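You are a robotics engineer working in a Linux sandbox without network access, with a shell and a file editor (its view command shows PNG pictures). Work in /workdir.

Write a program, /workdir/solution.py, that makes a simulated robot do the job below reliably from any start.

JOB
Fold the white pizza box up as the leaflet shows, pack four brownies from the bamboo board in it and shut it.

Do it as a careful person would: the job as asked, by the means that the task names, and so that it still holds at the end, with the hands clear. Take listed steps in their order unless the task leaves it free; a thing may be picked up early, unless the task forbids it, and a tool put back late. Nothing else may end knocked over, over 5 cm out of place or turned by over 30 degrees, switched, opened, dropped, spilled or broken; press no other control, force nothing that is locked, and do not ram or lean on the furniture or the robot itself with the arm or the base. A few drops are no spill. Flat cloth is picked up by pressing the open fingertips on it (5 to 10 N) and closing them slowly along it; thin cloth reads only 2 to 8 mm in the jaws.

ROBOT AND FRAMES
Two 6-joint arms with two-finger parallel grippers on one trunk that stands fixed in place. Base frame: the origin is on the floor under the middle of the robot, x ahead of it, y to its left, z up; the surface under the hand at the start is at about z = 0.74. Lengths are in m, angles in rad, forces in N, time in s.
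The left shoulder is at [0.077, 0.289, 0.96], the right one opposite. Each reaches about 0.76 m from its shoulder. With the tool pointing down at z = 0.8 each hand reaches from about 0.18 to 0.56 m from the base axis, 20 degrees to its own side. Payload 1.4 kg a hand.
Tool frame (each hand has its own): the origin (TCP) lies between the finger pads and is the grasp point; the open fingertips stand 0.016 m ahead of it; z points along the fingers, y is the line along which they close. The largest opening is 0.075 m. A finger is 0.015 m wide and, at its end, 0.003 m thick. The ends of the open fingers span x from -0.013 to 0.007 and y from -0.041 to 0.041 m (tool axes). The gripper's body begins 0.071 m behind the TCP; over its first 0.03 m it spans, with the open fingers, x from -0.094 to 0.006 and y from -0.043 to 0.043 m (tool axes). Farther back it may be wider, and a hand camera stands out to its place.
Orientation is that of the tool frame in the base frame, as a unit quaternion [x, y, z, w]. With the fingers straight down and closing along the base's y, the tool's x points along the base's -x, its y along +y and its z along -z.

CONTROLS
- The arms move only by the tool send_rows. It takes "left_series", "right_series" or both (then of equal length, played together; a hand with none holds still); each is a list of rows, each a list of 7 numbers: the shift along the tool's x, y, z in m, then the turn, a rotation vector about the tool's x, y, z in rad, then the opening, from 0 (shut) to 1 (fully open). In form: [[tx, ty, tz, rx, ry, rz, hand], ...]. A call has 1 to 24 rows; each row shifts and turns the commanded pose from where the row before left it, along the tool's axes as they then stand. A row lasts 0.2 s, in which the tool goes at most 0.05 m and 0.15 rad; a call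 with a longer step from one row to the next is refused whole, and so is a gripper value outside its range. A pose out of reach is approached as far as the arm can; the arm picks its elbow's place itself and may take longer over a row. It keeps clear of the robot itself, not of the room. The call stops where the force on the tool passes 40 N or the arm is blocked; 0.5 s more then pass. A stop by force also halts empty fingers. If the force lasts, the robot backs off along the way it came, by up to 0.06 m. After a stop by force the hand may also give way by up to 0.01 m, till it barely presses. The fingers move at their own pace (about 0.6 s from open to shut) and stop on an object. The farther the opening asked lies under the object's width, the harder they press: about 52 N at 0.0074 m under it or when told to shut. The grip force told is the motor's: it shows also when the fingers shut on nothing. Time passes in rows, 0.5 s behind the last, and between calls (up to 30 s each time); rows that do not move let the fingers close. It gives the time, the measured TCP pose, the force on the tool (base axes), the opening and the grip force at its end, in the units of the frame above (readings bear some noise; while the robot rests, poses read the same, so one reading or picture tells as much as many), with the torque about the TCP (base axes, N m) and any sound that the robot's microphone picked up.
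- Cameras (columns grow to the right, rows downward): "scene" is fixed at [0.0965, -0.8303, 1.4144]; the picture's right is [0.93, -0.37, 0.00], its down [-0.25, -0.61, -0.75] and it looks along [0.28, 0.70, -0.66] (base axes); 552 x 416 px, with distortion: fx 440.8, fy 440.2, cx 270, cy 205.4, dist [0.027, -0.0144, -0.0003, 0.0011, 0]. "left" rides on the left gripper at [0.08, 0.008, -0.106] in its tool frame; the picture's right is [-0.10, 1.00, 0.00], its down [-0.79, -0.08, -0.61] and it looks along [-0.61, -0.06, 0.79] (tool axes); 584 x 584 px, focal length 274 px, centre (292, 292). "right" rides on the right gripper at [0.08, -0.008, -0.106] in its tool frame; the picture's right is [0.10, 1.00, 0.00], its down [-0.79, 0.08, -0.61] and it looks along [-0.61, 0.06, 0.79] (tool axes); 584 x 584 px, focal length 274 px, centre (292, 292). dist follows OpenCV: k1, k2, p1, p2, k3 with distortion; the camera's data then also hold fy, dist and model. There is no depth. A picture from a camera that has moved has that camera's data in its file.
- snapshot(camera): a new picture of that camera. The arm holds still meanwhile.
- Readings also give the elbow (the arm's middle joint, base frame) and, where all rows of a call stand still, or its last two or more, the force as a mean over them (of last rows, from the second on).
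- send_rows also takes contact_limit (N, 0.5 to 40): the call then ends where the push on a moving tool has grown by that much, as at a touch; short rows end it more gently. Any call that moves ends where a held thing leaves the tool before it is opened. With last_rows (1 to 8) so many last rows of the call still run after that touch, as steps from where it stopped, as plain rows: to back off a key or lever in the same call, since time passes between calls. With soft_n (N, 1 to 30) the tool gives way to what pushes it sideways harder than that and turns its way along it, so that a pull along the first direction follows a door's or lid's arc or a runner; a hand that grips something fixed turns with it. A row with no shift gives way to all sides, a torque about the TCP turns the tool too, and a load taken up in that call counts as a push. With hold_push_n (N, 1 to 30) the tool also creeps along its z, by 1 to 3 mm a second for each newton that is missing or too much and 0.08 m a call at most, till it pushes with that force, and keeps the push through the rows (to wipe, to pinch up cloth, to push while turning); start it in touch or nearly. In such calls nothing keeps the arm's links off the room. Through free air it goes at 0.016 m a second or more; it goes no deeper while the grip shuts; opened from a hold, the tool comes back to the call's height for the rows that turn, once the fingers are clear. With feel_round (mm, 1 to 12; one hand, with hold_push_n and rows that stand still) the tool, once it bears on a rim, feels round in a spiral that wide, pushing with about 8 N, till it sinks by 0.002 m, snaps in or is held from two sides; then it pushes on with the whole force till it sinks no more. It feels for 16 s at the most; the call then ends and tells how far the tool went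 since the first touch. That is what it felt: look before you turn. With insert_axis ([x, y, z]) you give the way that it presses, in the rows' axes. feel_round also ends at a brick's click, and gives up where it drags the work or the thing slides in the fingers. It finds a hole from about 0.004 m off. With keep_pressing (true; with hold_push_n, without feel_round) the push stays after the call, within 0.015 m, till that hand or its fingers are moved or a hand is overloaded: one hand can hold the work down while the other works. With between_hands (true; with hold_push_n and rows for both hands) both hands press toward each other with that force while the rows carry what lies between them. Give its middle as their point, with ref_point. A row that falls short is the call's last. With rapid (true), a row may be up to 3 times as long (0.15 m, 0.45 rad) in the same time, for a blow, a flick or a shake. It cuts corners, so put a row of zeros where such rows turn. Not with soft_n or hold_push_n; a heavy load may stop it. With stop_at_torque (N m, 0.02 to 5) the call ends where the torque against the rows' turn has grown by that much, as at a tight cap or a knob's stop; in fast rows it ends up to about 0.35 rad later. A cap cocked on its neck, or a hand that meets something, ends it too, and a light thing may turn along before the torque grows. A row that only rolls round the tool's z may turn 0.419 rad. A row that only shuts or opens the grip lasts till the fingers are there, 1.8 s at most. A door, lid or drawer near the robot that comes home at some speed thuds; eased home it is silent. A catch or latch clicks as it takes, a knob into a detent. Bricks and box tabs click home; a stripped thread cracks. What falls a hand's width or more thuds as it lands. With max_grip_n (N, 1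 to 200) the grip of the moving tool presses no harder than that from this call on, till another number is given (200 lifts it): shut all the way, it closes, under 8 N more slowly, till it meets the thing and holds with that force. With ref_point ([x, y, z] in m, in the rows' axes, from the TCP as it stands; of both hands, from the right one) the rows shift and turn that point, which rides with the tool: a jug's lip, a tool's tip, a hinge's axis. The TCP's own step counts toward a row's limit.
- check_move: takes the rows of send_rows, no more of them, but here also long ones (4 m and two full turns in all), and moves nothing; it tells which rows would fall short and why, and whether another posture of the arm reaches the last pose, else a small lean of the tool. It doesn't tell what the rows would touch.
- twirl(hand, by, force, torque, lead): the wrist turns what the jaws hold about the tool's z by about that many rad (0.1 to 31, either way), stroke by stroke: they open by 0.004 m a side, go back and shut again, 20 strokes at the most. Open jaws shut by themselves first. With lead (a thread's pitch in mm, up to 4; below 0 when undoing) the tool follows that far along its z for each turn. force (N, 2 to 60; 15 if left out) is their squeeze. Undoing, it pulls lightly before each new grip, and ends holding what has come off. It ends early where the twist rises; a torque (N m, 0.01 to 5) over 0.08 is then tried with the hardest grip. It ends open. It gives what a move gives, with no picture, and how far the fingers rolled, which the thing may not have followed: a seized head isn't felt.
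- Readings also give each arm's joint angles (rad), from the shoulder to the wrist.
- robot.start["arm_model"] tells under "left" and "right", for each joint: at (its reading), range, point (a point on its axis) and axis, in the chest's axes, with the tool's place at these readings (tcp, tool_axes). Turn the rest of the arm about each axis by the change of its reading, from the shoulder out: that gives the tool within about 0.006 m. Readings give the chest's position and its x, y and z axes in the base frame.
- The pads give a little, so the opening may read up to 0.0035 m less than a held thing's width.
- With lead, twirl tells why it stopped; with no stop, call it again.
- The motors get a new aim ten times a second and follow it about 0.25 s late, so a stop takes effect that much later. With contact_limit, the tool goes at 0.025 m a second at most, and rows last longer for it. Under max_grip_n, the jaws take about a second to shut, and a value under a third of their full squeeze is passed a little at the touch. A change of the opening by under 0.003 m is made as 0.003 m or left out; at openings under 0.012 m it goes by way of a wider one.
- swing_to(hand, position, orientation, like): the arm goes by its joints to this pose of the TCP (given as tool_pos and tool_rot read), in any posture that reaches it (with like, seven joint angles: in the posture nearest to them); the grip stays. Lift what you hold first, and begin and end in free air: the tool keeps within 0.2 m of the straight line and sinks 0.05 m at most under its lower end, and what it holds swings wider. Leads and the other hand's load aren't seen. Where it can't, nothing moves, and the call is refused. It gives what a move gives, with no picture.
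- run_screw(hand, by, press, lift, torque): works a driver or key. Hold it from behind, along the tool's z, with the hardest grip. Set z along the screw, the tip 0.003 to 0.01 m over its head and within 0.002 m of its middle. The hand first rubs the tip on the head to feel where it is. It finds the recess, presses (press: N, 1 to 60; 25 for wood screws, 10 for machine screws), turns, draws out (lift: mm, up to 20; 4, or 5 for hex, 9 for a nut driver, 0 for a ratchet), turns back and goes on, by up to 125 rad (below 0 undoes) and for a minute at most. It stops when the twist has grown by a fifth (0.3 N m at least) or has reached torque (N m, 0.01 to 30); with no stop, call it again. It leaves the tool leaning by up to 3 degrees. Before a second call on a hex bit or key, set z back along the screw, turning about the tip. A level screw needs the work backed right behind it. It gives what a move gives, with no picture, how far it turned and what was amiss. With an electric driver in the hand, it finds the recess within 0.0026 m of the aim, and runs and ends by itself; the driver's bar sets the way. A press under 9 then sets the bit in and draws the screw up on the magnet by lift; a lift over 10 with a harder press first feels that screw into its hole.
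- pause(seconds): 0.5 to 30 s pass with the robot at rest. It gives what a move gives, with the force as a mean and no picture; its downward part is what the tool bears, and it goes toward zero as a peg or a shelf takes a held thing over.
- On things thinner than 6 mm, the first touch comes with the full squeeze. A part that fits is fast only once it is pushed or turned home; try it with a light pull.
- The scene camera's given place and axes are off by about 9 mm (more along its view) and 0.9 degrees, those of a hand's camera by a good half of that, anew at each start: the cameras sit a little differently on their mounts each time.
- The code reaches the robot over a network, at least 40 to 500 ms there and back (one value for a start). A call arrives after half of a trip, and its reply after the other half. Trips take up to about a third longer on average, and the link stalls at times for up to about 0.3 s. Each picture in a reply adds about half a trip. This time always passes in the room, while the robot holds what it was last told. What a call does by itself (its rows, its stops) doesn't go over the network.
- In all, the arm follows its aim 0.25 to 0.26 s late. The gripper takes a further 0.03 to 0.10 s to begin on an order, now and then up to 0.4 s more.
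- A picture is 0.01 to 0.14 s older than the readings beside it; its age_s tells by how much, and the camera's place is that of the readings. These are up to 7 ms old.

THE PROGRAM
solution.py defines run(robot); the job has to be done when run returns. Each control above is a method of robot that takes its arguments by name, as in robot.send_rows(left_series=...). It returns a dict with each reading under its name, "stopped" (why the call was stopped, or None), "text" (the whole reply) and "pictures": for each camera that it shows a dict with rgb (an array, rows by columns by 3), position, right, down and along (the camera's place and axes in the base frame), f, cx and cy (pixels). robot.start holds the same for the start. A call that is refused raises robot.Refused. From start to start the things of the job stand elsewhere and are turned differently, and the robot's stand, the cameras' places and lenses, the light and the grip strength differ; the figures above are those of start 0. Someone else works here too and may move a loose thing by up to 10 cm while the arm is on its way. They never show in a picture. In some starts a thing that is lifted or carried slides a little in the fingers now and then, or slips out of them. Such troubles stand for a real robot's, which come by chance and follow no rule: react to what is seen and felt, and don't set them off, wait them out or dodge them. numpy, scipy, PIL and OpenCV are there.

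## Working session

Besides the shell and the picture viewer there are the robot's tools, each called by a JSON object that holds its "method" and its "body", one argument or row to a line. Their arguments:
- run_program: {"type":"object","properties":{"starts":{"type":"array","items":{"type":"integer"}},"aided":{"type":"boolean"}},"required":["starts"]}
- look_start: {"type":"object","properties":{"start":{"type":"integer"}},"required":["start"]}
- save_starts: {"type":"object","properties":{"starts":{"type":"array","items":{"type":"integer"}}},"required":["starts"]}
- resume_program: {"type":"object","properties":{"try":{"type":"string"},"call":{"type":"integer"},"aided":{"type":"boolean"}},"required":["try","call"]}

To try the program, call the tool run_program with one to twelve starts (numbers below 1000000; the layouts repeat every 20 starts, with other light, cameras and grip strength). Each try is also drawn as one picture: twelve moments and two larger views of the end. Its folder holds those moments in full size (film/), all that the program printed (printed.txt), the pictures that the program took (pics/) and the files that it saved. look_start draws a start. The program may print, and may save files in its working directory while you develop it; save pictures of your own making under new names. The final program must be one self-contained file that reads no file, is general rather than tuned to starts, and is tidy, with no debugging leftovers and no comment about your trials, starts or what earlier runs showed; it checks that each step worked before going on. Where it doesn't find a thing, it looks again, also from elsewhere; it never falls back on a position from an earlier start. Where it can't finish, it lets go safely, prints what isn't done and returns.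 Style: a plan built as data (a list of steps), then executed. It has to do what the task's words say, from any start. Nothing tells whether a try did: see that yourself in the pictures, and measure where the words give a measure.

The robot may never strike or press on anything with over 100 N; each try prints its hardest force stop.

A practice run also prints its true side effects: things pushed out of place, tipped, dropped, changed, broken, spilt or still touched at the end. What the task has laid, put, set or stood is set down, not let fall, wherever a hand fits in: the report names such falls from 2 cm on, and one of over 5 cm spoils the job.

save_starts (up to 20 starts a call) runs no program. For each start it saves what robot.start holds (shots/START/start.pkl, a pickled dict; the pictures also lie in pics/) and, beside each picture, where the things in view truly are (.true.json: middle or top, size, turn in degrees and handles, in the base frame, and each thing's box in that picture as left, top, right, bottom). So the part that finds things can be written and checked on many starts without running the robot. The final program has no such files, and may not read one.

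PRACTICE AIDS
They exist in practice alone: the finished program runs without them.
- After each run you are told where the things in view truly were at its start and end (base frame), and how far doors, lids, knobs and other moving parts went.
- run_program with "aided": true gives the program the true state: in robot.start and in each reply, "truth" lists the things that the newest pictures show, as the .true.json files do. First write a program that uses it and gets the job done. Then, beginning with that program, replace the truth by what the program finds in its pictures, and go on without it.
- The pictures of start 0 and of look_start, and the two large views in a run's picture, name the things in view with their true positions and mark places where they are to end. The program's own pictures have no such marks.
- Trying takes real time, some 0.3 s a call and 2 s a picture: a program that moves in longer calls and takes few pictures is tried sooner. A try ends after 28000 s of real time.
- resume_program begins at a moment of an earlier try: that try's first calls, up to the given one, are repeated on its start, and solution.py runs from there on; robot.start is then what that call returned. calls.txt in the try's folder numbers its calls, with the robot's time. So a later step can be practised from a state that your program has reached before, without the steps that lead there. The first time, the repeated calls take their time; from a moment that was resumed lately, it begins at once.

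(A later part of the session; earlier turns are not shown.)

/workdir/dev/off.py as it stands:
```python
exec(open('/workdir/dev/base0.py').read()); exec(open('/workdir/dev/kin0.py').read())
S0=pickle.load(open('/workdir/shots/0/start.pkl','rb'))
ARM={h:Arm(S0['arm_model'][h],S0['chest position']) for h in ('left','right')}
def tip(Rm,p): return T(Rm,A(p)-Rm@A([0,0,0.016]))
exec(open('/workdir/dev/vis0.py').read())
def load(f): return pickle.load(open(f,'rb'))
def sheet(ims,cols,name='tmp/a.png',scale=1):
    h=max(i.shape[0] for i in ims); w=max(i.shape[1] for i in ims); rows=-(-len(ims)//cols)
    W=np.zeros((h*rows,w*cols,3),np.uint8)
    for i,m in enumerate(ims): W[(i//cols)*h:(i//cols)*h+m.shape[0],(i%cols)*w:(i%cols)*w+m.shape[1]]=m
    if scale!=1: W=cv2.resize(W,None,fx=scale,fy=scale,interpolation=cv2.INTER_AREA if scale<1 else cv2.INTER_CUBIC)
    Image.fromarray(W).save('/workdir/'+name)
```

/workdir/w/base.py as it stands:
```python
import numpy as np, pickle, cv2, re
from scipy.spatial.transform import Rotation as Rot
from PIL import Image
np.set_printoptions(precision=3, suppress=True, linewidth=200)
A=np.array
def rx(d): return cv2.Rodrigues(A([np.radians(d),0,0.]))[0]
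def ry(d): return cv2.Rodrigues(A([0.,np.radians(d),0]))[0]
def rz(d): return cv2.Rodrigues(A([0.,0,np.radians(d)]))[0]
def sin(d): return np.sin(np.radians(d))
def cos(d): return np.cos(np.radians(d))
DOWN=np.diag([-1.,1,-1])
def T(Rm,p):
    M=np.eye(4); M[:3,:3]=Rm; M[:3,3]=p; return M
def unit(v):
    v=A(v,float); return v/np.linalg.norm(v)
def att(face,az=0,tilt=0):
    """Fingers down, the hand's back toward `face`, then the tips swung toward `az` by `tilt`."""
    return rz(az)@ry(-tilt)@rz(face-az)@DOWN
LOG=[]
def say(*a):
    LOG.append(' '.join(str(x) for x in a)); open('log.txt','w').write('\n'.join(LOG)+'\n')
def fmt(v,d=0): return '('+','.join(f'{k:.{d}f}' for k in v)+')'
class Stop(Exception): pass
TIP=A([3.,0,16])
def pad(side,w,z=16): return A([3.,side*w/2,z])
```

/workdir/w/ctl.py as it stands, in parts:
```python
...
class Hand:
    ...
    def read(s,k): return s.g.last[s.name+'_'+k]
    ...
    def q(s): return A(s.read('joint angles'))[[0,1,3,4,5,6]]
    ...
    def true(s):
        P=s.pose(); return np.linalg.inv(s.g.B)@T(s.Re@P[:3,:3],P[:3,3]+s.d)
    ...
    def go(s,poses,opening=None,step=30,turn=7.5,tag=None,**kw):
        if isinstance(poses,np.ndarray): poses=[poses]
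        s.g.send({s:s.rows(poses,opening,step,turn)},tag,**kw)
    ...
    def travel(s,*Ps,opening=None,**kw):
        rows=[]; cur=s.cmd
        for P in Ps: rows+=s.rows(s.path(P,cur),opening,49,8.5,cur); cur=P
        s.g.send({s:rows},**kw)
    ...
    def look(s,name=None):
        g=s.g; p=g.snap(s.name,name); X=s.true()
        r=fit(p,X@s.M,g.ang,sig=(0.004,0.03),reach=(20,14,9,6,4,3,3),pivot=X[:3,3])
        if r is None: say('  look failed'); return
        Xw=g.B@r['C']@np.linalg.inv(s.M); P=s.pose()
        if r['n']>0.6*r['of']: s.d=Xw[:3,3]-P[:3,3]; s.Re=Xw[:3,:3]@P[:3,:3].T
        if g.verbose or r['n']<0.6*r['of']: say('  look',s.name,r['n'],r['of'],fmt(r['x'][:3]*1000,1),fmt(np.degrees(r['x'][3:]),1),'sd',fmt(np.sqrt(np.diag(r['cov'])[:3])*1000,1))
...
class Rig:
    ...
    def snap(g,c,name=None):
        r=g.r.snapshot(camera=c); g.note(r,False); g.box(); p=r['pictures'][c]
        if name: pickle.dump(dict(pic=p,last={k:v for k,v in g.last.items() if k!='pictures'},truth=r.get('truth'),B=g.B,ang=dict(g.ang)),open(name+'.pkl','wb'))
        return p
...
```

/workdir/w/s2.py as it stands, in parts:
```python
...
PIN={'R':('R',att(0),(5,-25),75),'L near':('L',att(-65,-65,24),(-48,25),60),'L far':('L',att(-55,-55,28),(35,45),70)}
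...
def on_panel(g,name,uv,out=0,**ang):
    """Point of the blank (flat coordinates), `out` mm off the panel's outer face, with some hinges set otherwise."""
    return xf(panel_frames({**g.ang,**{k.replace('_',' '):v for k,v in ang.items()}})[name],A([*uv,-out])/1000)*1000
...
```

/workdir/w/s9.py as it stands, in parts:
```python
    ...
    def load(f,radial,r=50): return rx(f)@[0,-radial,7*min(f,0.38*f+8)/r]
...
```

```bash
cd /workdir; cat w/vis.py; ls runs/033_start0 runs/033_start0/*; cat tools/z.py tmp/v.py
```

```text
CARD=0.0028
def _mirror(poly): return [(-u,v) for u,v in poly][::-1]
def _blank():
    """name: (parent, point on the crease, crease axis, outline, indices of outline edges that are creases); mm, flat."""
    side=[(86.5,-88.2),(135,-88.2),(135,88.2),(86.5,88.2)]
    fear=[(90.5,88.2),(133,88.2),(133,128.2),(123,148.2),(90.5,148.2)]
    bear=[(90.1,-88.2),(90.1,-144.2),(123,-144.2),(133,-124.2),(133,-88.2)]
    wing=[(81.2,-145.8),(81.2,-307.6),(122.4,-291.3),(122.4,-190),(109,-165.5),(100.5,-155.4),(91.4,-148.8)]
    P={'base':(None,(0,0),(1,0),[(-86.5,-91.5),(86.5,-91.5),(86.5,91.5),(-86.5,91.5)],(0,1,2,3)),
       'far':('base',(86.5,0),(0,-1),side,(0,2,3)),
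       'near':('base',(-86.5,0),(0,1),_mirror(side),(0,2,3)),
       'far front ear':('far',(0,88.2),(1,0),fear,(0,)),
       'near front ear':('near',(0,88.2),(1,0),_mirror(fear),(3,)),
       'far back ear':('far',(0,-88.2),(-1,0),bear,(4,)),
       'near back ear':('near',(0,-88.2),(-1,0),_mirror(bear),(4,)),
       'front':('base',(0,91.5),(1,0),[(-88.8,91.5),(88.8,91.5),(88.8,139.7),(-88.8,139.7)],(0,2)),
       'rim':('front',(0,139.7),(1,0),[(-84.6,139.7),(84.6,139.7),(84.6,146.5),(-84.6,146.5)],(0,2)),
       'inner':('rim',(0,146.5),(1,0),[(-84.6,146.5),(84.6,146.5),(81.2,192.8),(-81.2,192.8)],(0,2)),
       'back':('base',(0,-91.5),(-1,0),[(-86.5,-140),(86.5,-140),(86.5,-91.5),(-86.5,-91.5)],(0,2)),
       'lid':('back',(0,-140),(-1,0),[(-81.2,-313.4),(81.2,-313.4),(81.2,-140),(-81.2,-140)],(0,1,2,3)),
       'far wing':('lid',(81.2,0),(0,-1),wing,(0,)),
       'near wing':('lid',(-81.2,0),(0,1),_mirror(wing),(5,)),
       'flap':('lid',(0,-313.4),(-1,0),[(-66,-353.3),(66,-353.3),(77.7,-313.4),(-77.7,-313.4)],(2,))}
    return P
BLANK=_blank(); NAMES=list(BLANK)
EXTRA=[('inner',[(-31,192.8),(31,192.8)][::-1]),('inner',[(64,195.6),(32,195.6)]),('inner',[(-32,195.6),(-64,195.6)]),('inner',[(81.2,192.8),(66,192.8)]),('inner',[(-66,192.8),(-81.2,192.8)])]
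for sg in (1,-1):
    a,b=sorted((sg*29.7,sg*66))
    EXTRA+=[('base',[(b,82.7),(a,82.7)]),('base',[(a,87),(b,87)]),('base',[(a,82.7),(a,87)]),('base',[(b,87),(b,82.7)])]
def panel_frames(ang):
    F={}
    for n,(par,p,ax,_,_) in BLANK.items():
        if par is None: F[n]=np.eye(4); continue
        Rm=cv2.Rodrigues(A([*ax,0.])*np.radians(ang.get(n,0)))[0]; c=A([p[0]/1000,p[1]/1000,CARD/2])
        F[n]=F[par]@T(Rm,c-Rm@c)
    return F
def _samples(step=3.0):
    pts=[];nrm=[];own=[];seg=[]
    segs=[(n,poly[i],poly[(i+1)%len(poly)]) for n,(_,_,_,poly,cr) in BLANK.items() for i in range(len(poly)) if i not in cr]+[(n,*e) for n,e in EXTRA]
    for j,(n,a,b) in enumerate(segs):
        a=A(a,float);b=A(b,float);L=np.linalg.norm(b-a);k=max(1,int((L-3)/step));d=(b-a)/L
        for t in (np.arange(k)+.5)/k:
            pts.append(a+d*(1.5+t*(L-3)));nrm.append([d[1],-d[0]]);own.append(NAMES.index(n));seg.append(j)
    return A(pts)/1000,A(nrm),A(own),A(seg),segs
S_PT,S_N,S_OWN,S_SEG,SEGS=_samples()
def cam_pose(p): return T(np.linalg.qr(A([p['right'],p['down'],p['along']]).T)[0]*np.sign(np.diag(np.linalg.qr(A([p['right'],p['down'],p['along']]).T)[1])),p['position'])
def to_pixels(p,X):
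    x=X[...,0]/X[...,2]; y=X[...,1]/X[...,2]
    if p.get('dist') is not None:
        k1,k2,p1,p2,k3=p['dist']; r=np.minimum(x*x+y*y,1.5); q=1+k1*r+k2*r*r+k3*r**3
        x,y=x*q+2*p1*x*y+p2*(r+2*x*x),y*q+p1*(r+2*y*y)+2*p2*x*y
    return np.stack([p['f']*x+p['cx']-.5,p.get('fy',p['f'])*y+p['cy']-.5],-1)
def xf(M,X): return X@M[:3,:3].T+M[:3,3]
def ray_hits(F,eye,X,grow=0.0):
    """For each panel: ray parameter (1 at X) where eye->X crosses it, nan where it does not."""
    out=np.full((len(NAMES),len(X)),np.nan)
    for i,n in enumerate(NAMES):
        Mi=np.linalg.inv(F[n]); e=xf(Mi,eye); d=xf(Mi,X)-e
        t=(CARD/2-e[2])/np.where(np.abs(d[:,2])<1e-9,1e-9,d[:,2]); q=e[:2]+t[:,None]*d[:,:2]
        poly=A(BLANK[n][3])/1000; ed=np.roll(poly,-1,0)-poly; ed/=np.linalg.norm(ed,axis=1)[:,None]
        ins=((ed[None,:,0]*(q[:,None,1]-poly[None,:,1])-ed[None,:,1]*(q[:,None,0]-poly[None,:,0]))>-grow).all(1)&(t>0)
        out[i,ins]=t[ins]
    return out
def edge_points(C,ang):
    """Outline samples on the faces that look at the camera C (box frame): points, outward steps, seen?, over card?"""
    F=panel_frames(ang); eye=C[:3,3]; X=np.zeros((len(S_PT),3)); N=X.copy(); face=np.zeros(len(X))
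    for i,n in enumerate(NAMES):
        m=S_OWN==i; e=xf(np.linalg.inv(F[n]),eye); z=CARD if e[2]>CARD/2 else 0.
        X[m]=xf(F[n],np.c_[S_PT[m],np.full(m.sum(),z)]); N[m]=np.c_[S_N[m],np.zeros(m.sum())]@F[n][:3,:3].T
        face[m]=abs(e[2]-z)/np.linalg.norm(X[m]-eye,axis=1)
    dist=np.linalg.norm(X-eye,axis=1)
    h=ray_hits(F,eye,X,0.001); h[S_OWN,np.arange(len(X))]=np.nan
    seen=~((h-1)*dist<-0.001).any(0)&(face>0.12)
    h=ray_hits(F,eye,X+N*0.003); h[S_OWN,np.arange(len(X))]=np.nan
    return X,N,seen,np.isfinite(h).any(0),F
def ancestors(n):
    return [] if n is None or n=='base' else [n]+ancestors(BLANK[n][0])
def prepare(p):
    rgb=cv2.GaussianBlur(p['rgb'].astype(np.float32),(0,0),0.7)
    p['blue']=np.log(rgb[...,2]+12); p['chroma']=np.log((rgb[...,2]+6)/(rgb[...,0]+6))
    v=rgb.max(2); p['dark']=cv2.dilate(cv2.morphologyEx((v<0.30*np.percentile(v,90)).astype(np.uint8),cv2.MORPH_OPEN,np.ones((6,6),np.uint8)),np.ones((7,7),np.uint8)).astype(np.float32)
def look(im,uv): return cv2.remap(im,uv[...,0].astype(np.float32),uv[...,1].astype(np.float32),cv2.INTER_LINEAR,borderMode=cv2.BORDER_REPLICATE)
def fit(p,C0,ang0,free={},sig=(0.012,0.06),reach=(28,20,14,9,6,4,3,3),pivot=None,debug=False):
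    """Camera pose in the box frame (and the hinge angles in free: name -> sigma) from the card's outline."""
    if 'blue' not in p: prepare(p)
    C=C0.copy(); ang=dict(ang0); H,W=p['blue'].shape; fr=list(free); x=np.zeros(6+len(fr))
    prior=1/A([sig[0]]*3+[sig[1]]*3+[np.radians(free[k]) for k in fr]); pivot=C0[:3,3] if pivot is None else pivot
    for R_ in reach:
        X,N,seen,over,F=edge_points(C,ang); Ci=np.linalg.inv(C); Xc=xf(Ci,X)
        uv=to_pixels(p,Xc); 
        tan=to_pixels(p,xf(Ci,X+1e-4*A([F[NAMES[o]][:3,:3]@[-n[1],n[0],0] for o,n in zip(S_OWN,S_N)])))-uv
        n2=np.c_[tan[:,1],-tan[:,0]]; n2/=np.linalg.norm(n2,axis=1)[:,None]+1e-12
        n2*=np.sign(((to_pixels(p,xf(Ci,X+1e-4*N))-uv)*n2).sum(1))[:,None]
        ok=seen&(Xc[:,2]>0.03)&(uv>3).all(1)&(uv[:,0]<W-4)&(uv[:,1]<H-4)
        i=np.flatnonzero(ok)
        if len(i)<10: return None
        s=np.arange(-R_-1,R_+1.01,0.5); line=uv[i,None]+s[None,:,None]*n2[i,None]
        t2=np.c_[-n2[i,1],n2[i,0]][:,None]
        b=(look(p['blue'],line)+look(p['blue'],line+t2*1.5)+look(p['blue'],line-t2*1.5))/3; g=(b[:,:-4]-b[:,4:]); dk=look(p['dark'],line)[:,2:-2]>0; s=s[2:-2]
        g=np.where(dk,0,g); sc=np.minimum(g,0.35+0.1*g)*np.exp(-0.5*(s/(R_*0.9))**2)
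        k=np.clip(sc.argmax(1),1,len(s)-2); r=np.arange(len(i))
        den=g[r,k-1]-2*g[r,k]+g[r,k+1]; off=s[k]+np.clip(0.5*(g[r,k-1]-g[r,k+1])/np.where(den<-1e-6,den,-1),-1,1)*0.5
        good=(g[r,k]>0.08)&~dk[r,k-1]&~dk[r,k+1]&(k>1)&(k<len(s)-2); w0=good*np.where(over[i],0.4,1.)
        z=Xc[i,2]; gp=np.c_[n2[i]*p['f']/z[:,None],-(n2[i]*Xc[i,:2]).sum(1)*p['f']/z**2]@C[:3,:3].T
        J=[-gp,-np.cross(X[i]-pivot-x[:3],gp)]
        for kname in fr:
            par,pp,ax=BLANK[kname][:3]; a3=F[kname][:3,:3]@[*ax,0]; c=xf(F[kname],A([pp[0]/1000,pp[1]/1000,CARD/2]))
            m=A([kname in ancestors(n) for n in NAMES])[S_OWN[i]]
            J.append((m*(np.cross(a3,X[i]-c)*gp).sum(1))[:,None])
        J=np.hstack(J); dx=np.zeros(len(x))
        for it in range(6):
            res=off-J@dx; c=max(0.7,R_/3*0.75**it); w=w0/(1+(res/c)**2)**2*0.25/max(1,c/1.0)**2
            Hm=J.T@(J*w[:,None])+np.diag(prior**2); dx=np.linalg.solve(Hm,J.T@(w*off)-prior**2*x)
        x+=dx; Rm=cv2.Rodrigues(x[3:6])[0]; C=T(Rm@C0[:3,:3],pivot+x[:3]+Rm@(C0[:3,3]-pivot))
        for j,kname in enumerate(fr): ang[kname]=ang0.get(kname,0)+np.degrees(x[6+j])
    res=off-J@dx; inl=good&(np.abs(res)<1.5); vis=~dk[:,len(s)//2]
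    return dict(C=C,ang=ang,n=int(inl.sum()),of=int(vis.sum()),rms=float(np.sqrt(np.mean(res[inl]**2))) if inl.any() else 9,cov=np.linalg.inv(Hm),i=i,res=res,good=good,inl=inl,scale=z/p['f'],uv=uv[i],x=x)
def overlay(p,C,ang,r=None,k=2):
    im=cv2.resize(p['rgb'],None,fx=k,fy=k,interpolation=cv2.INTER_CUBIC)
    X,N,seen,over,F=edge_points(C,ang); Xc=xf(np.linalg.inv(C),X); uv=to_pixels(p,Xc)
    col={} if r is None else dict(zip(r['i'],r['inl']))
    for j in np.flatnonzero(seen&(Xc[:,2]>0.02)):
        if np.abs(uv[j]).max()<2000: cv2.circle(im,tuple(np.round((uv[j]+.5)*k-.5).astype(int).tolist()),1,(0,200,0) if col.get(j) else (255,0,0),-1)
    return im
APEX=A([0.0065,0.0014,0.013])
def find_apex(p,guess,half=36,k=4):
    x0,y0=int(guess[0])-half,int(guess[1])-half
    im=cv2.resize(cv2.GaussianBlur(p['rgb'][y0:y0+2*half+20,x0:x0+2*half,0].astype(np.float32),(0,0),0.6),None,fx=k,fy=k,interpolation=cv2.INTER_CUBIC)
    lo,hi=np.percentile(im,3),np.percentile(im,70)
    m=cv2.morphologyEx((im<lo+0.36*(hi-lo)).astype(np.uint8),cv2.MORPH_OPEN,cv2.getStructuringElement(cv2.MORPH_ELLIPSE,(3*k+1,3*k+1)))
    n,lab=cv2.connectedComponents(m); cnt=np.bincount(lab[-1],minlength=n); cnt[0]=0
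    if cnt.max()==0: return None
    ys,xs=np.nonzero(lab==cnt.argmax()); top=ys.min()
    if top<2: return None
    return A([xs[ys<top+1.5*k].mean()+.5,top])/k-.5+[x0,y0]
def ray(p,uv): return A([(uv[0]+.5-p['cx'])/p['f'],(uv[1]+.5-p['cy'])/p['f'],1.])
def calibrate_mount(p,P,width):
    """Camera in the tool frame, from where the open fingertips show."""
    M=np.linalg.inv(P)@cam_pose(p); tips=A([APEX*[1,s,1]+[0,s*width/2,0] for s in (-1,1)])
    uv=[find_apex(p,g) for g in to_pixels(p,xf(np.linalg.inv(M),tips))]
    if uv[0] is None or uv[1] is None: return None
    r=[M[:3,:3]@ray(p,q) for q in uv]
    lam,res=np.linalg.lstsq(np.c_[-r[0],r[1]],tips[1]-tips[0],rcond=None)[:2]
    pos=(tips[0]-lam[0]*r[0]+tips[1]-lam[1]*r[1])/2
    return T(M[:3,:3],pos),pos-M[:3,3],np.sqrt(res.sum()),uv
runs/033_start0/calls.txt
runs/033_start0/end.pkl
runs/033_start0/f.pkl
runs/033_start0/film.png
runs/033_start0/log.txt
runs/033_start0/printed.txt
runs/033_start0/solution.py

runs/033_start0:
calls.txt
end.pkl
f.pkl
film
film.png
log.txt
pics
printed.txt
solution.py

runs/033_start0/film:
00_593s.png
01_593s.png
02_593s.png
03_594s.png
04_596s.png
05_596s.png
06_603s.png
07_603s.png
08_626s.png
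09_635s.png
10_635s.png
11_635s.png

runs/033_start0/pics:
452_scene.json
452_scene.png
454_scene.json
454_scene.png
457_scene.json
457_scene.png
460_right.json
460_right.png
465_scene.json
465_scene.png
468_left.json
468_left.png
481_scene.json
481_scene.png
487_scene.json
487_scene.png
"""z.py x0 y0 x1 y1 scale cols files...: zoomed crops -> tmp/a.png"""
import sys; exec(open('/workdir/dev/off.py').read())
x0,y0,x1,y1,k,cols=map(int,sys.argv[1:7])
ims=[(load(f)['pic']['rgb'] if f.endswith('pkl') else A(Image.open(f).convert('RGB')))[y0:y1,x0:x1] for f in sys.argv[7:]]
sheet(ims,cols,scale=k)
exec(open('/workdir/dev/off.py').read())
import sys
ims=[load(f)['pic']['rgb'] if f.endswith('pkl') else A(Image.open(f).convert('RGB')) for f in sys.argv[2:]]
sheet(ims,int(sys.argv[1]))
```

```bash
cd /workdir; cat dev/off.py; ls start0/pics; python3 tools/z.py 150 80 480 330 3 1 runs/033_start0/end.pkl; cat runs/034_start0/log.txt
```

```text
exec(open('/workdir/dev/base0.py').read()); exec(open('/workdir/dev/kin0.py').read())
S0=pickle.load(open('/workdir/shots/0/start.pkl','rb'))
ARM={h:Arm(S0['arm_model'][h],S0['chest position']) for h in ('left','right')}
def tip(Rm,p): return T(Rm,A(p)-Rm@A([0,0,0.016]))
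exec(open('/workdir/dev/vis0.py').read())
def load(f): return pickle.load(open(f,'rb'))
def sheet(ims,cols,name='tmp/a.png',scale=1):
    h=max(i.shape[0] for i in ims); w=max(i.shape[1] for i in ims); rows=-(-len(ims)//cols)
    W=np.zeros((h*rows,w*cols,3),np.uint8)
    for i,m in enumerate(ims): W[(i//cols)*h:(i//cols)*h+m.shape[0],(i%cols)*w:(i%cols)*w+m.shape[1]]=m
    if scale!=1: W=cv2.resize(W,None,fx=scale,fy=scale,interpolation=cv2.INTER_AREA if scale<1 else cv2.INTER_CUBIC)
    Image.fromarray(W).save('/workdir/'+name)
000_left.json
000_left.png
000_right.json
000_right.png
000_scene.json
000_scene.png
== pin Rb 25 @4
[12] land R(-7,-53,-1) e(-3,0,11) F(-2,1,28) w45 g0 | N=52 Nf=83 Fb=87 Nb=90 F=54 Ff=90 fr=39 rim=32 in=46 box=(382,-220,1)-2t0
== test @12
[16] under L(-14,123,21) e(1,0,1) F(-4,3,1) w60 g0 | 
[17] lift L(-14,103,36) e(-1,9,-7) F(5,0,-1) w60 g1 | Nf=94 Fb=86 Ff=94 fr=68
[18] lift L(-15,97,37) e(-1,13,-10) F(-2,6,-2) w60 g2 | Nf=103 Ff=102 fr=77 rim=31 in=45
[19] lift L(-15,91,38) e(-1,13,-9) F(-4,8,-1) w60 g2 | Nf=112 Ff=111 fr=87 rim=28 in=42
[20] lift L(-15,87,38) e(-1,14,-7) F(-0,5,2) w60 g2 | Nf=119 Ff=119 fr=93 rim=26 in=40
[21] lift L(-15,81,37) e(-1,13,-4) F(-3,7,0) w61 g6 | Nf=127 Ff=127 fr=102 rim=19 in=39
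[23] press L(-15,83,36) e(-1,5,3) F(-2,5,4) w60 g3 | N=53 Nf=129 Ff=129 rim=22 in=40
[24] press L(-16,84,36) e(-2,6,7) F(-1,8,12) w57 g14 | N=54 Nf=131 Ff=131 fr=99 rim=20 in=53
[25] press L(-16,79,36) e(-2,2,11) F(-1,8,14) w55 g30 | N=55 Nf=133 Ff=133 fr=101 rim=-2 in=75
[26] press L(-16,78,37) e(-2,1,15) F(3,4,20) w53 g29 | Nf=131 Ff=131 fr=97 rim=-14 in=91
[28] end rim=-15
```

View /workdir/start0/pics/000_scene.png

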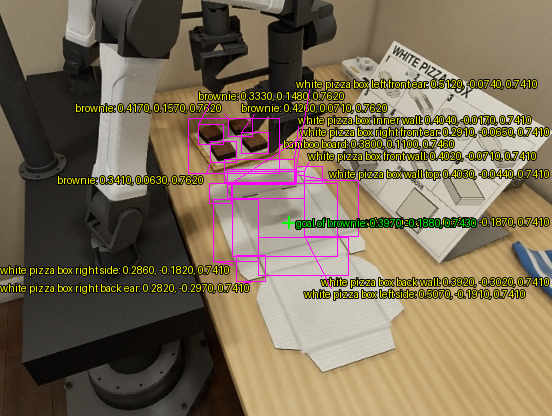

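View /workdir/tmp/a.png

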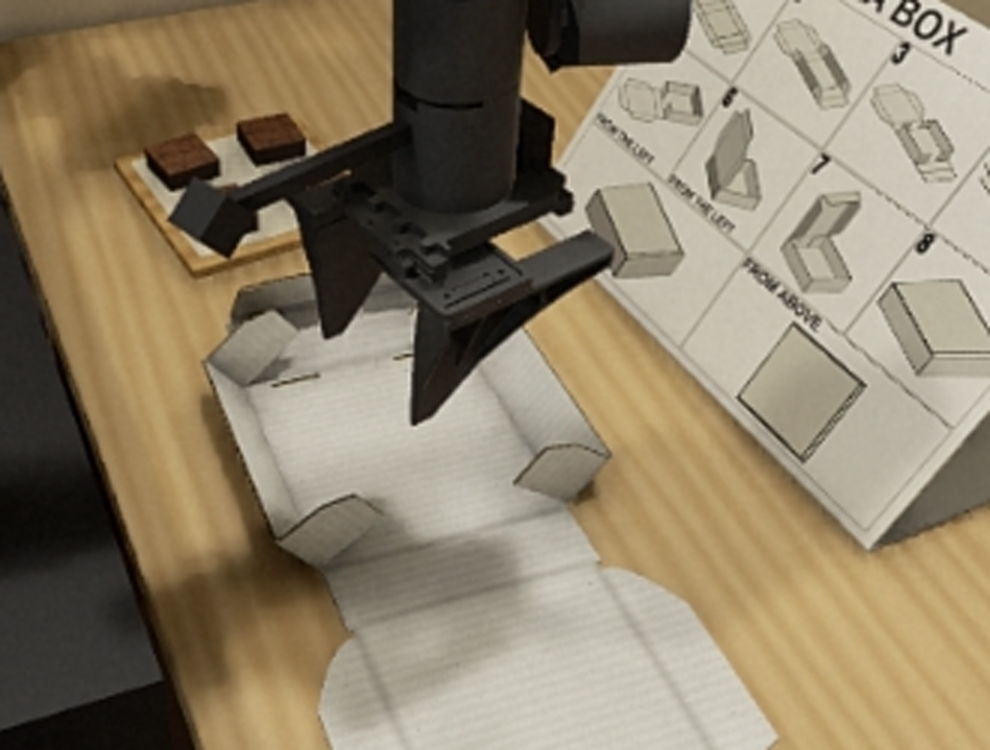

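```bash
cd /workdir; python3 - <<'P'
import json,glob,numpy as np
for s in range(20):
    f=glob.glob(f'shots/{s}/pics/*scene*.true.json')[0]; t=json.load(open(f)); t=t if isinstance(t,list) else t.get('things',t)
    b=[x for x in t if x['name']=='bamboo board'][0]; br=[x for x in t if x['name']=='brownie']
    y=np.radians(b['yaw']); ext=0.09*(abs(np.cos(y))+abs(np.sin(y)))
    print(s,b['centre'],b['yaw'],'ymin %.3f'%(b['centre'][1]-ext),[(round(x['centre'][0],3),round(x['centre'][1],3),x['yaw']) for x in br], sorted({x['name'] for x in t if 'pizza' not in x['name']}))
P
```

```text
0 [0.38, 0.11, 0.746] -83.0 ymin 0.010 [(0.341, 0.063, -86.0), (0.426, 0.071, -81.0), (0.417, 0.157, -88.0), (0.333, 0.148, -79.0)] ['bamboo board', 'brownie']
1 [0.381, 0.12, 0.746] -88.0 ymin 0.027 [(0.425, 0.077, -86.0), (0.338, 0.162, -84.0), (0.423, 0.163, -93.0), (0.339, 0.077, -91.0)] ['bamboo board', 'brownie']
2 [0.386, 0.12, 0.746] -79.0 ymin 0.014 [(0.435, 0.084, -77.0), (0.351, 0.07, -82.0), (0.336, 0.154, -75.0), (0.42, 0.169, -84.0)] ['bamboo board', 'brownie']
3 [0.385, 0.13, 0.746] -90.0 ymin 0.040 [(0.343, 0.173, -86.0), (0.428, 0.172, -95.0), (0.427, 0.086, -88.0), (0.341, 0.088, -93.0)] ['bamboo board', 'brownie']
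4 [0.385, 0.13, 0.746] -90.0 ymin 0.040 [(0.341, 0.088, -93.0), (0.427, 0.086, -88.0), (0.343, 0.173, -86.0), (0.428, 0.172, -95.0)] ['bamboo board', 'brownie']
5 [0.393, 0.133, 0.746] -86.0 ymin 0.037 [(0.433, 0.177, -91.0), (0.437, 0.092, -84.0), (0.351, 0.088, -89.0), (0.348, 0.173, -82.0)] ['bamboo board', 'brownie']
6 [0.38, 0.132, 0.746] -84.0 ymin 0.033 [(0.334, 0.171, -80.0), (0.34, 0.086, -87.0), (0.426, 0.093, -82.0), (0.418, 0.178, -89.0)] ['bamboo board', 'brownie']
7 [0.381, 0.127, 0.746] -85.0 ymin 0.029 [(0.335, 0.166, -81.0), (0.427, 0.087, -83.0), (0.341, 0.081, -88.0), (0.42, 0.173, -90.0)] ['bamboo board', 'brownie']
8 [0.381, 0.126, 0.746] -79.0 ymin 0.020 [(0.345, 0.077, -82.0), (0.415, 0.176, -84.0), (0.331, 0.161, -75.0), (0.43, 0.091, -77.0)] ['bamboo board', 'brownie']
9 [0.385, 0.13, 0.746] -90.0 ymin 0.040 [(0.428, 0.172, -95.0), (0.343, 0.173, -86.0), (0.341, 0.088, -93.0), (0.427, 0.086, -88.0)] ['bamboo board', 'brownie']
10 [0.38, 0.116, 0.746] -85.0 ymin 0.018 [(0.426, 0.076, -83.0), (0.419, 0.161, -90.0), (0.34, 0.07, -88.0), (0.334, 0.155, -81.0)] ['bamboo board', 'brownie']Traceback (most recent call last):
  File "<stdin>", line 4, in <module>
IndexError: list index out of range
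```

```bash
cd /workdir; python3 - <<'P'
import json,glob,numpy as np
for s in range(11,20):
    t=[]
    for f in glob.glob(f'shots/{s}/pics/*.true.json'):
        k=json.load(open(f)); t+=k if isinstance(k,list) else k.get('things',k)
    b=[x for x in t if x['name']=='bamboo board']
    if not b: print(s,'none'); continue
    b=b[0]; y=np.radians(b['yaw']); ext=0.09*(abs(np.cos(y))+abs(np.sin(y)))
    print(s,b['centre'],b['yaw'],'ymin %.3f'%(b['centre'][1]-ext))
P
cat > w/s9.py <<'P'
PIN['Rb']=('R',att(0,90,14),(0,-38),0)
def clamp_front(g,u=-5):
    h=g.L; t=-2; Rm=att(0,-90,t); side=np.sign(Rm[1,1]); g.snap('scene'); w=75
    def corner(f):
        p=on_panel(g,'front',(u,139.7),front=f); q=on_panel(g,'rim',(u,146.5),front=f); return p if p[1]>q[1] else q
    def at(f,gap=0,dz=0,push=None): return h.at(Rm,corner(f)+[0,gap,dz],pad(side,w,16-27),push)
    def load(f,radial=1.5,r=50): return rx(f)@[0,-radial,7*min(f,0.38*f+8)/r]
    f0=g.ang['front']
    h.travel(at(f0,6,95),opening=w,max_grip_n=200); h.look()
    h.go([at(f0,6),at(f0,0)],step=12,tag='behind')
    h.go([at(f,push=load(f)) for f in np.linspace(f0,70,6)],step=5,tag='lift')
    h.go([at(f,push=load(f)) for f in (75,80,85,90,90)],step=5,tag='lift'); g.snap('scene','f')
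    def down(z,F): return h.at(Rm,[u,93.5-w,z],pad(-side,w),[0,-6 if F<5 else -3,-F])
    h.go([down(8,2),down(2.8,2)],step=6,tag='down'); h.go(down(2.8,12),step=4,tag='press'); h.go(down(2.8,22),step=4,tag='press')
def pinch_wall(g,wall,v=-50):
    h=g.R; su=1 if wall=='far' else -1; Rm=att(90,90,20); side=-su*np.sign(Rm[0,1])
    def at(w,dz=0,d=5,F=0): return h.at(Rm,[su*(86.5-d),v,2.8+dz],pad(side,w),[0,0,-F])
    h.travel(at(48,85),opening=48,max_grip_n=200); h.go(at(48,50)); h.look(); h.go(at(48,4),step=15,tag='at')
    h.go([at(w,3,d) for w,d in ((40,5),(30,4),(20,3),(10,2),(3,1.4),(0,1.4),(0,1.4))],[40,30,20,10,3,0,0],max_grip_n=20,tag='pinch'); g.snap('scene',wall)
    h.go([at(w,3,d) for w,d in ((15,3),(30,4),(48,5))],[15,30,48],max_grip_n=200,tag='let go'); h.go(at(48,85))
P
./b "(slide,(0.38,-0.155,0)),(pin,'Rb',25),(clamp_front,),(lift_r,),(pinch_wall,'far'),(pinch_wall,'near')"; echo "def lift_r(g): lift(g.R,70)" >> w/s9.py;  ./b "(slide,(0.38,-0.155,0)),(pin,'Rb',25),(clamp_front,),(lift_r,),(pinch_wall,'far'),(pinch_wall,'near')"; tools/d "{'far':52,'near':52,'front':39,'rim':32,'inner':46}"
```

```text
11 none
12 [0.368, 0.133, 0.746] -94.0 ymin 0.037
13 [0.38, 0.127, 0.746] -91.0 ymin 0.035
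14 [0.394, 0.115, 0.746] -87.0 ymin 0.020
15 [0.39, 0.134, 0.746] -81.0 ymin 0.031
16 [0.382, 0.125, 0.746] -92.0 ymin 0.032
17 [0.381, 0.131, 0.746] -88.0 ymin 0.038
18 [0.383, 0.111, 0.746] -95.0 ymin 0.013
19 [0.374, 0.133, 0.746] -101.0 ymin 0.027
slide (0.38, -0.155, 0) {'rq': (19, (5, 'j', 3)), 'rplat': (69, 11), 'gap': (236, (13, 26, 23))}
pin Rb 25 {'rq': (41, (16, 'j', 3)), 'rplat': (70, 21), 'gap': (267, (16, 7, 0))}
clamp_front {'lq': (-516, (26, 'j', 3)), 'lplat': (30, 30), 'gap': (2, (30, 7, 0))}
lift_r {'rq': (46, (32, 'j', 3)), 'rplat': (70, 31), 'gap': (2, (31, 7, 0))}
pinch_wall far {'rq': (33, (39, 'j', 3)), 'rplat': (65, 38), 'gap': (-17, (34, 26, 0))}
pinch_wall near {'rq': (28, (45, 'j', 2)), 'rplat': (34, 41), 'gap': (-28, (40, 26, 0))}
```

```bash
cd /workdir; python3 - <<'P'
s=open('w/s9.py').read()
s=s.replace("t=-2; Rm=att(0,-90,t);","Rm=rx(2)@att(0,0,14);").replace("def clamp_front(g,u=-5)","def clamp_front(g,u=0)")
s=s.replace("pad(side,w,16-27)","pad(side,w,16-28)")
open('w/s9.py','w').write(s)
P
./b "(slide,(0.38,-0.155,0)),(pin,'Rb',25),(clamp_front,),(lift_r,),(pinch_wall,'far'),(pinch_wall,'near')"; tools/d "{'far':52,'near':52,'front':39,'rim':32,'inner':46}"; python3 -c "
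exec(open('w/base.py').read()); print(rx(2)@att(0,0,14)); print(att(0,-90,-2))"
```

```text
slide (0.38, -0.155, 0) {'rq': (19, (5, 'j', 3)), 'rplat': (69, 11), 'gap': (236, (13, 26, 23))}
pin Rb 25 {'rq': (41, (16, 'j', 3)), 'rplat': (70, 21), 'gap': (267, (16, 7, 0))}
clamp_front {'lq': (19, (23, 'j', 3)), 'lplat': (43, 30), 'gap': (-14, (26, 7, 0))}
lift_r {'rq': (46, (32, 'j', 3)), 'rplat': (70, 31), 'gap': (2, (32, 26, 0))}
pinch_wall far {'rq': (33, (39, 'j', 3)), 'rplat': (65, 38), 'gap': (-6, (36, 26, 0))}
pinch_wall near {'rq': (28, (45, 'j', 2)), 'rplat': (34, 41), 'gap': (-21, (40, 25, 0))}
[[-0.97   0.     0.242]
 [ 0.008  0.999  0.034]
 [-0.242  0.035 -0.97 ]]
[[-1.     0.    -0.   ]
 [-0.     0.999  0.035]
 [ 0.     0.035 -0.999]]
```

```bash
cd /workdir; python3 - <<'P'
s=open('w/s9.py').read()
s=s.replace("PIN['Rb']=('R',att(0,90,14),(0,-38),0)","PIN['Rb']=('R',att(0,90,24),(0,-40),0)")
s=s.replace("def pinch_wall(g,wall,v=-50):","def pinch_wall(g,wall,v=-50,face=90,lean=20):").replace("Rm=att(90,90,20)","Rm=att(face,90,lean)")
open('w/s9.py','w').write(s)
P
for o in "-50,90,30" "-55,90,35" "-25,-90,20" "-25,-90,10" "-20,-90,28"; do echo $o; ./b "(slide,(0.38,-0.155,0)),(pin,'Rb',25),(clamp_front,),(lift_r,),(pinch_wall,'far',$o),(pinch_wall,'near',$o)"; tools/d "{'far':52,'near':52,'front':39,'rim':32,'inner':46}" | tail -4; done
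```

```text
-50,90,30
clamp_front {'lq': (19, (23, 'j', 3)), 'lplat': (43, 30), 'gap': (8, (26, 7, 0))}
lift_r {'rq': (48, (32, 'j', 3)), 'rplat': (69, 31), 'gap': (31, (32, 26, 0))}
pinch_wall far -50 90 30 {'rq': (34, (33, 'j', 3)), 'rplat': (65, 38), 'gap': (11, (36, 26, 0))}
pinch_wall near -50 90 30 {'rq': (26, (45, 'j', 2)), 'rplat': (34, 41), 'gap': (3, (40, 25, 0))}
-55,90,35
clamp_front {'lq': (19, (23, 'j', 3)), 'lplat': (43, 30), 'gap': (8, (26, 7, 0))}
lift_r {'rq': (48, (32, 'j', 3)), 'rplat': (69, 31), 'gap': (31, (32, 26, 0))}
pinch_wall far -55 90 35 {'rq': (32, (39, 'j', 5)), 'rplat': (64, 38), 'gap': (25, (36, 26, 0))}
pinch_wall near -55 90 35 {'rq': (25, (42, 'j', 2)), 'rplat': (34, 41), 'gap': (20, (40, 26, 0))}
-25,-90,20
clamp_front {'lq': (19, (23, 'j', 3)), 'lplat': (43, 30), 'gap': (8, (26, 7, 0))}
lift_r {'rq': (48, (32, 'j', 3)), 'rplat': (69, 31), 'gap': (31, (32, 26, 0))}
pinch_wall far -25 -90 20 {'rq': (26, (38, 'j', 5)), 'rplat': (62, 38), 'gap': (-19, (33, 25, 2))}
pinch_wall near -25 -90 20 {'rq': (24, (40, 'j', 5)), 'rplat': (34, 41), 'gap': (-28, (40, 23, 2))}
-25,-90,10
clamp_front {'lq': (19, (23, 'j', 3)), 'lplat': (43, 30), 'gap': (8, (26, 7, 0))}
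lift_r {'rq': (48, (32, 'j', 3)), 'rplat': (69, 31), 'gap': (31, (32, 26, 0))}
pinch_wall far -25 -90 10 {'rq': (22, (36, 'j', 5)), 'rplat': (63, 38), 'gap': (-34, (33, 25, 2))}
pinch_wall near -25 -90 10 {'rq': (17, (46, 'j', 5)), 'rplat': (34, 41), 'gap': (-57, (40, 23, 2))}
-20,-90,28
clamp_front {'lq': (19, (23, 'j', 3)), 'lplat': (43, 30), 'gap': (8, (26, 7, 0))}
lift_r {'rq': (48, (32, 'j', 3)), 'rplat': (69, 31), 'gap': (31, (32, 26, 0))}
pinch_wall far -20 -90 28 {'rq': (28, (33, 'j', 5)), 'rplat': (60, 38), 'gap': (-10, (33, 25, 2))}
pinch_wall near -20 -90 28 {'rq': (26, (46, 'j', 2)), 'rplat': (34, 40), 'gap': (-10, (40, 23, 2))}
```

```bash
cd /workdir; o="-38,90,36"; ./b "(slide,(0.38,-0.155,0)),(pin,'Rb',25),(clamp_front,),(lift_r,),(pinch_wall,'far',$o),(pinch_wall,'near',$o)"; tools/d "{'far':52,'near':52,'front':39,'rim':32,'inner':46}" | tail -4
```

```text
clamp_front {'lq': (19, (23, 'j', 3)), 'lplat': (43, 30), 'gap': (8, (26, 7, 0))}
lift_r {'rq': (48, (32, 'j', 3)), 'rplat': (69, 31), 'gap': (31, (32, 26, 0))}
pinch_wall far -38 90 36 {'rq': (34, (33, 'j', 5)), 'rplat': (64, 38), 'gap': (13, (36, 26, 0))}
pinch_wall near -38 90 36 {'rq': (25, (45, 'j', 2)), 'rplat': (34, 41), 'gap': (4, (40, 25, 0))}
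```

{"method": "resume_program", "body": {
  "try": "033",
  "call": 430,
  "aided": true
}}

```text
refused: try: one of 023_start0, 024_start0, 025_start0, 026_start0, 027_start0, 028_start0, 029_start0, 030_start0, 031_start0, 032_start0, 033_start0, 034_start0
```

```bash
cd /workdir; ./lg
```

```text
== pin Rb 25 @4
[12] land R(-7,-53,-1) e(-3,0,11) F(-2,1,28) w45 g0 | N=52 Nf=83 Fb=87 Nb=90 F=54 Ff=90 fr=39 rim=32 in=46 box=(382,-220,1)-2t0
== test @12
[16] under L(-14,123,21) e(1,0,1) F(-4,3,1) w60 g0 | 
[17] lift L(-14,103,36) e(-1,9,-7) F(5,0,-1) w60 g1 | Nf=94 Fb=86 Ff=94 fr=68
[18] lift L(-15,97,37) e(-1,13,-10) F(-2,6,-2) w60 g2 | Nf=103 Ff=102 fr=77 rim=31 in=45
[19] lift L(-15,91,38) e(-1,13,-9) F(-4,8,-1) w60 g2 | Nf=112 Ff=111 fr=87 rim=28 in=42
[20] lift L(-15,87,38) e(-1,14,-7) F(-0,5,2) w60 g2 | Nf=119 Ff=119 fr=93 rim=26 in=40
[21] lift L(-15,81,37) e(-1,13,-4) F(-3,7,0) w61 g6 | Nf=127 Ff=127 fr=102 rim=19 in=39
[23] press L(-15,83,36) e(-1,5,3) F(-2,5,4) w60 g3 | N=53 Nf=129 Ff=129 rim=22 in=40
[24] press L(-16,84,36) e(-2,6,7) F(-1,8,12) w57 g14 | N=54 Nf=131 Ff=131 fr=99 rim=20 in=53
[25] press L(-16,79,36) e(-2,2,11) F(-1,8,14) w55 g30 | N=55 Nf=133 Ff=133 fr=101 rim=-2 in=75
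[26] press L(-16,78,37) e(-2,1,15) F(3,4,20) w53 g29 | Nf=131 Ff=131 fr=97 rim=-14 in=91
[28] end rim=-15
```

{"method": "resume_program", "body": {
  "try": "033_start0",
  "call": 430,
  "aided": true
}}

```text
start 0: the program ran to its end; ended at 684 s after 40 calls; force stops 0; side effects: bake box is still touched; bake box front is still touched; picture: runs/035_start0/film.png
truly, at the start (base frame, m): white pizza box middle [0.397, -0.187, 0.741], turned 178.0 degrees; brownie middle [0.341, 0.063, 0.762], turned -86.0 degrees; white pizza box inside top [0.397, -0.188, 0.743], turned 178.0 degrees; brownie middle [0.426, 0.071, 0.762], turned -81.0 degrees; brownie middle [0.417, 0.157, 0.762], turned -88.0 degrees; brownie middle [0.333, 0.148, 0.762], turned -79.0 degrees; bamboo board middle [0.38, 0.11, 0.746], turned -83.0 degrees; white pizza box right side middle [0.286, -0.182, 0.741], turned to 0.0 degrees (shut 90.0, open 0.0); white pizza box front wall middle [0.402, -0.071, 0.741], turned to -0.0 degrees (shut 90.0, open 0.0); white pizza box right front ear middle [0.291, -0.065, 0.741], turned to -0.0 degrees (shut 90.0, open 0.0); white pizza box back wall middle [0.392, -0.302, 0.741], turned to -0.0 degrees (shut 90.0, open 0.0); white pizza box wall top middle [0.403, -0.044, 0.741], turned to -0.0 degrees (shut 90.0, open 0.0); white pizza box right back ear middle [0.282, -0.297, 0.741], turned to 0.0 degrees (shut 90.0, open 0.0); white pizza box left side middle [0.507, -0.191, 0.741], turned to 0.0 degrees (shut 90.0, open 0.0); white pizza box inner wall middle [0.404, -0.017, 0.741], turned to 0.0 degrees (shut 90.0, open 0.0); white pizza box left front ear middle [0.512, -0.074, 0.741], turned to -0.0 degrees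 (shut 90.0, open 0.0)
truly, at the end (base frame, m): white pizza box middle [0.376, -0.165, 0.741], turned 179.0 degrees; brownie middle [0.341, 0.063, 0.762], turned -86.0 degrees; white pizza box inside top [0.376, -0.167, 0.743], turned 179.0 degrees; brownie middle [0.426, 0.071, 0.762], turned -81.0 degrees; brownie middle [0.417, 0.157, 0.762], turned -88.0 degrees; brownie middle [0.333, 0.148, 0.762], turned -79.0 degrees; white pizza box front wall middle [0.377, -0.073, 0.766], turned to 89.1 degrees (shut 90.0, open 0.0); white pizza box inner wall middle [0.377, -0.098, 0.805], turned to 41.0 degrees (shut 90.0, open 0.0); white pizza box wall top middle [0.377, -0.075, 0.793], turned to 26.8 degrees (shut 90.0, open 0.0); white pizza box left back ear middle [0.454, -0.259, 0.777], turned to 81.3 degrees (shut 90.0, open 0.0); white pizza box left front ear middle [0.457, -0.09, 0.777], turned to 113.4 degrees (shut 90.0, open 0.0); white pizza box right front ear middle [0.297, -0.087, 0.777], turned to 113.5 degrees (shut 90.0, open 0.0); white pizza box left side middle [0.477, -0.167, 0.761], turned to 52.6 degrees (shut 90.0, open 0.0); white pizza box right side middle [0.275, -0.164, 0.761], turned to 52.5 degrees (shut 90.0, open 0.0); white pizza box back wall middle [0.374, -0.281, 0.741], turned to 0.0 degrees (shut 90.0, open 0.0); white pizza box right back ear middle [0.295, -0.252, 0.777], turned to 89.7 degrees (shut 90.0, open 0.0)
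truly, parts that move: white pizza box right side turns from 90 (shut) to 0 (open) degrees: 0 at the start, 0 to 52.5 on the way, 52.5 at the end; white pizza box front wall turns from 90 (shut) to 0 (open) degrees: -0 at the start, -0 to 90 on the way, 89.1 at the end; white pizza box right front ear turns from 90 (shut) to 0 (open) degrees: -0 at the start, -0 to 115 on the way, 113.5 at the end; white pizza box back wall turns from 90 (shut) to 0 (open) degrees: -0 at the start, -0 to -0 on the way, 0 at the end; white pizza box wall top turns from 90 (shut) to 0 (open) degrees: -0 at the start, -0 to 32.6 on the way, 26.8 at the end; white pizza box right back ear turns from 90 (shut) to 0 (open) degrees: 0 at the start, 0 to 89.7 on the way, 89.7 at the end; white pizza box left side turns from 90 (shut) to 0 (open) degrees: 0 at the start, 0 to 53.4 on the way, 52.6 at the end; white pizza box inner wall turns from 90 (shut) to 0 (open) degrees: 0 at the start, 0 to 46.5 on the way, 41 at the end
```

```bash
cd /workdir; ./lg
```

```text
== slide (0.38, -0.155, 0) @4
[12] land R(-2,-20,1) e(-2,1,4) F(-1,1,12) w75 g0 | N=52 Nf=83 Fb=89 Nb=90 F=53 Ff=90 fr=39 rim=32 in=46 box=(382,-220,1)-2t0
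[13] slide R(-5,-40,4) e(-5,-16,8) F(2,-7,18) w74 g0 | fr=38 box=(377,-182,1)-1t0
[14] slide R(-6,-23,5) e(-9,-18,9) F(0,-9,18) w74 g0 | box=(376,-166,1)-1t0
[15] slide R(-6,-22,5) e(-12,-19,9) F(-1,-7,19) w74 g0 | box=(376,-165,1)-1t0
[18] slid R(4,-8,79) e(1,-2,-1) F(-0,-0,-1) w75 g0 | box=(376,-165,2)-1t0
== pin Rb 25 @18
[26] land R(-5,-42,-3) e(-4,22,20) F(1,-3,30) w0 g37 | Fb=83 box=(376,-165,1)-1t0
== clamp_front @26
  look left 63 143 (0.4,0.5,-0.9) (1.1,0.4,0.8) sd (2.1,0.9,2.8)
[30] behind L(-0,133,38) e(-0,0,1) F(-2,1,0) w75 g0 | 
[31] lift L(-1,107,49) e(-2,15,-0) F(-1,5,1) w75 g1 | Nf=93 Ff=92 fr=66 rim=33
[32] lift L(-1,88,51) e(-1,15,0) F(-2,7,2) w75 g1 | Nf=114 Ff=114 fr=89 rim=27 in=41
[34] down L(1,13,8) e(0,16,3) F(2,1,6) w75 g1 | Nf=115 Ff=115 fr=90
[35] press L(1,16,4) e(8,-5,17) F(-2,4,20) w75 g1 | Nf=114 Ff=114
[36] press L(-2,20,-5) e(11,-14,23) F(-1,5,28) w75 g1 | fr=89
== lift_r @36
== pinch_wall far -38 90 36 @38
   ! the left forearm leant on something, up to 12 N / stopped in row 13 (left hand): the arm was blocked (forearm on the other arm); the commanded pose is now the measured one
[39] None R(74,-63,75) e(-9,-31,-15) F(2,-0,-1) w48 g0 | Fb=81 Ff=113
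STOPPED
[40] end 
```

```bash
cd /workdir; ls runs/035_start0/film; python3 tmp/v.py 2 runs/035_start0/end.pkl runs/035_start0/film/11*.png
```

```text
00_635s.png
01_635s.png
02_636s.png
03_636s.png
04_638s.png
05_653s.png
06_653s.png
07_661s.png
08_671s.png
09_671s.png
10_684s.png
11_684s.png
```

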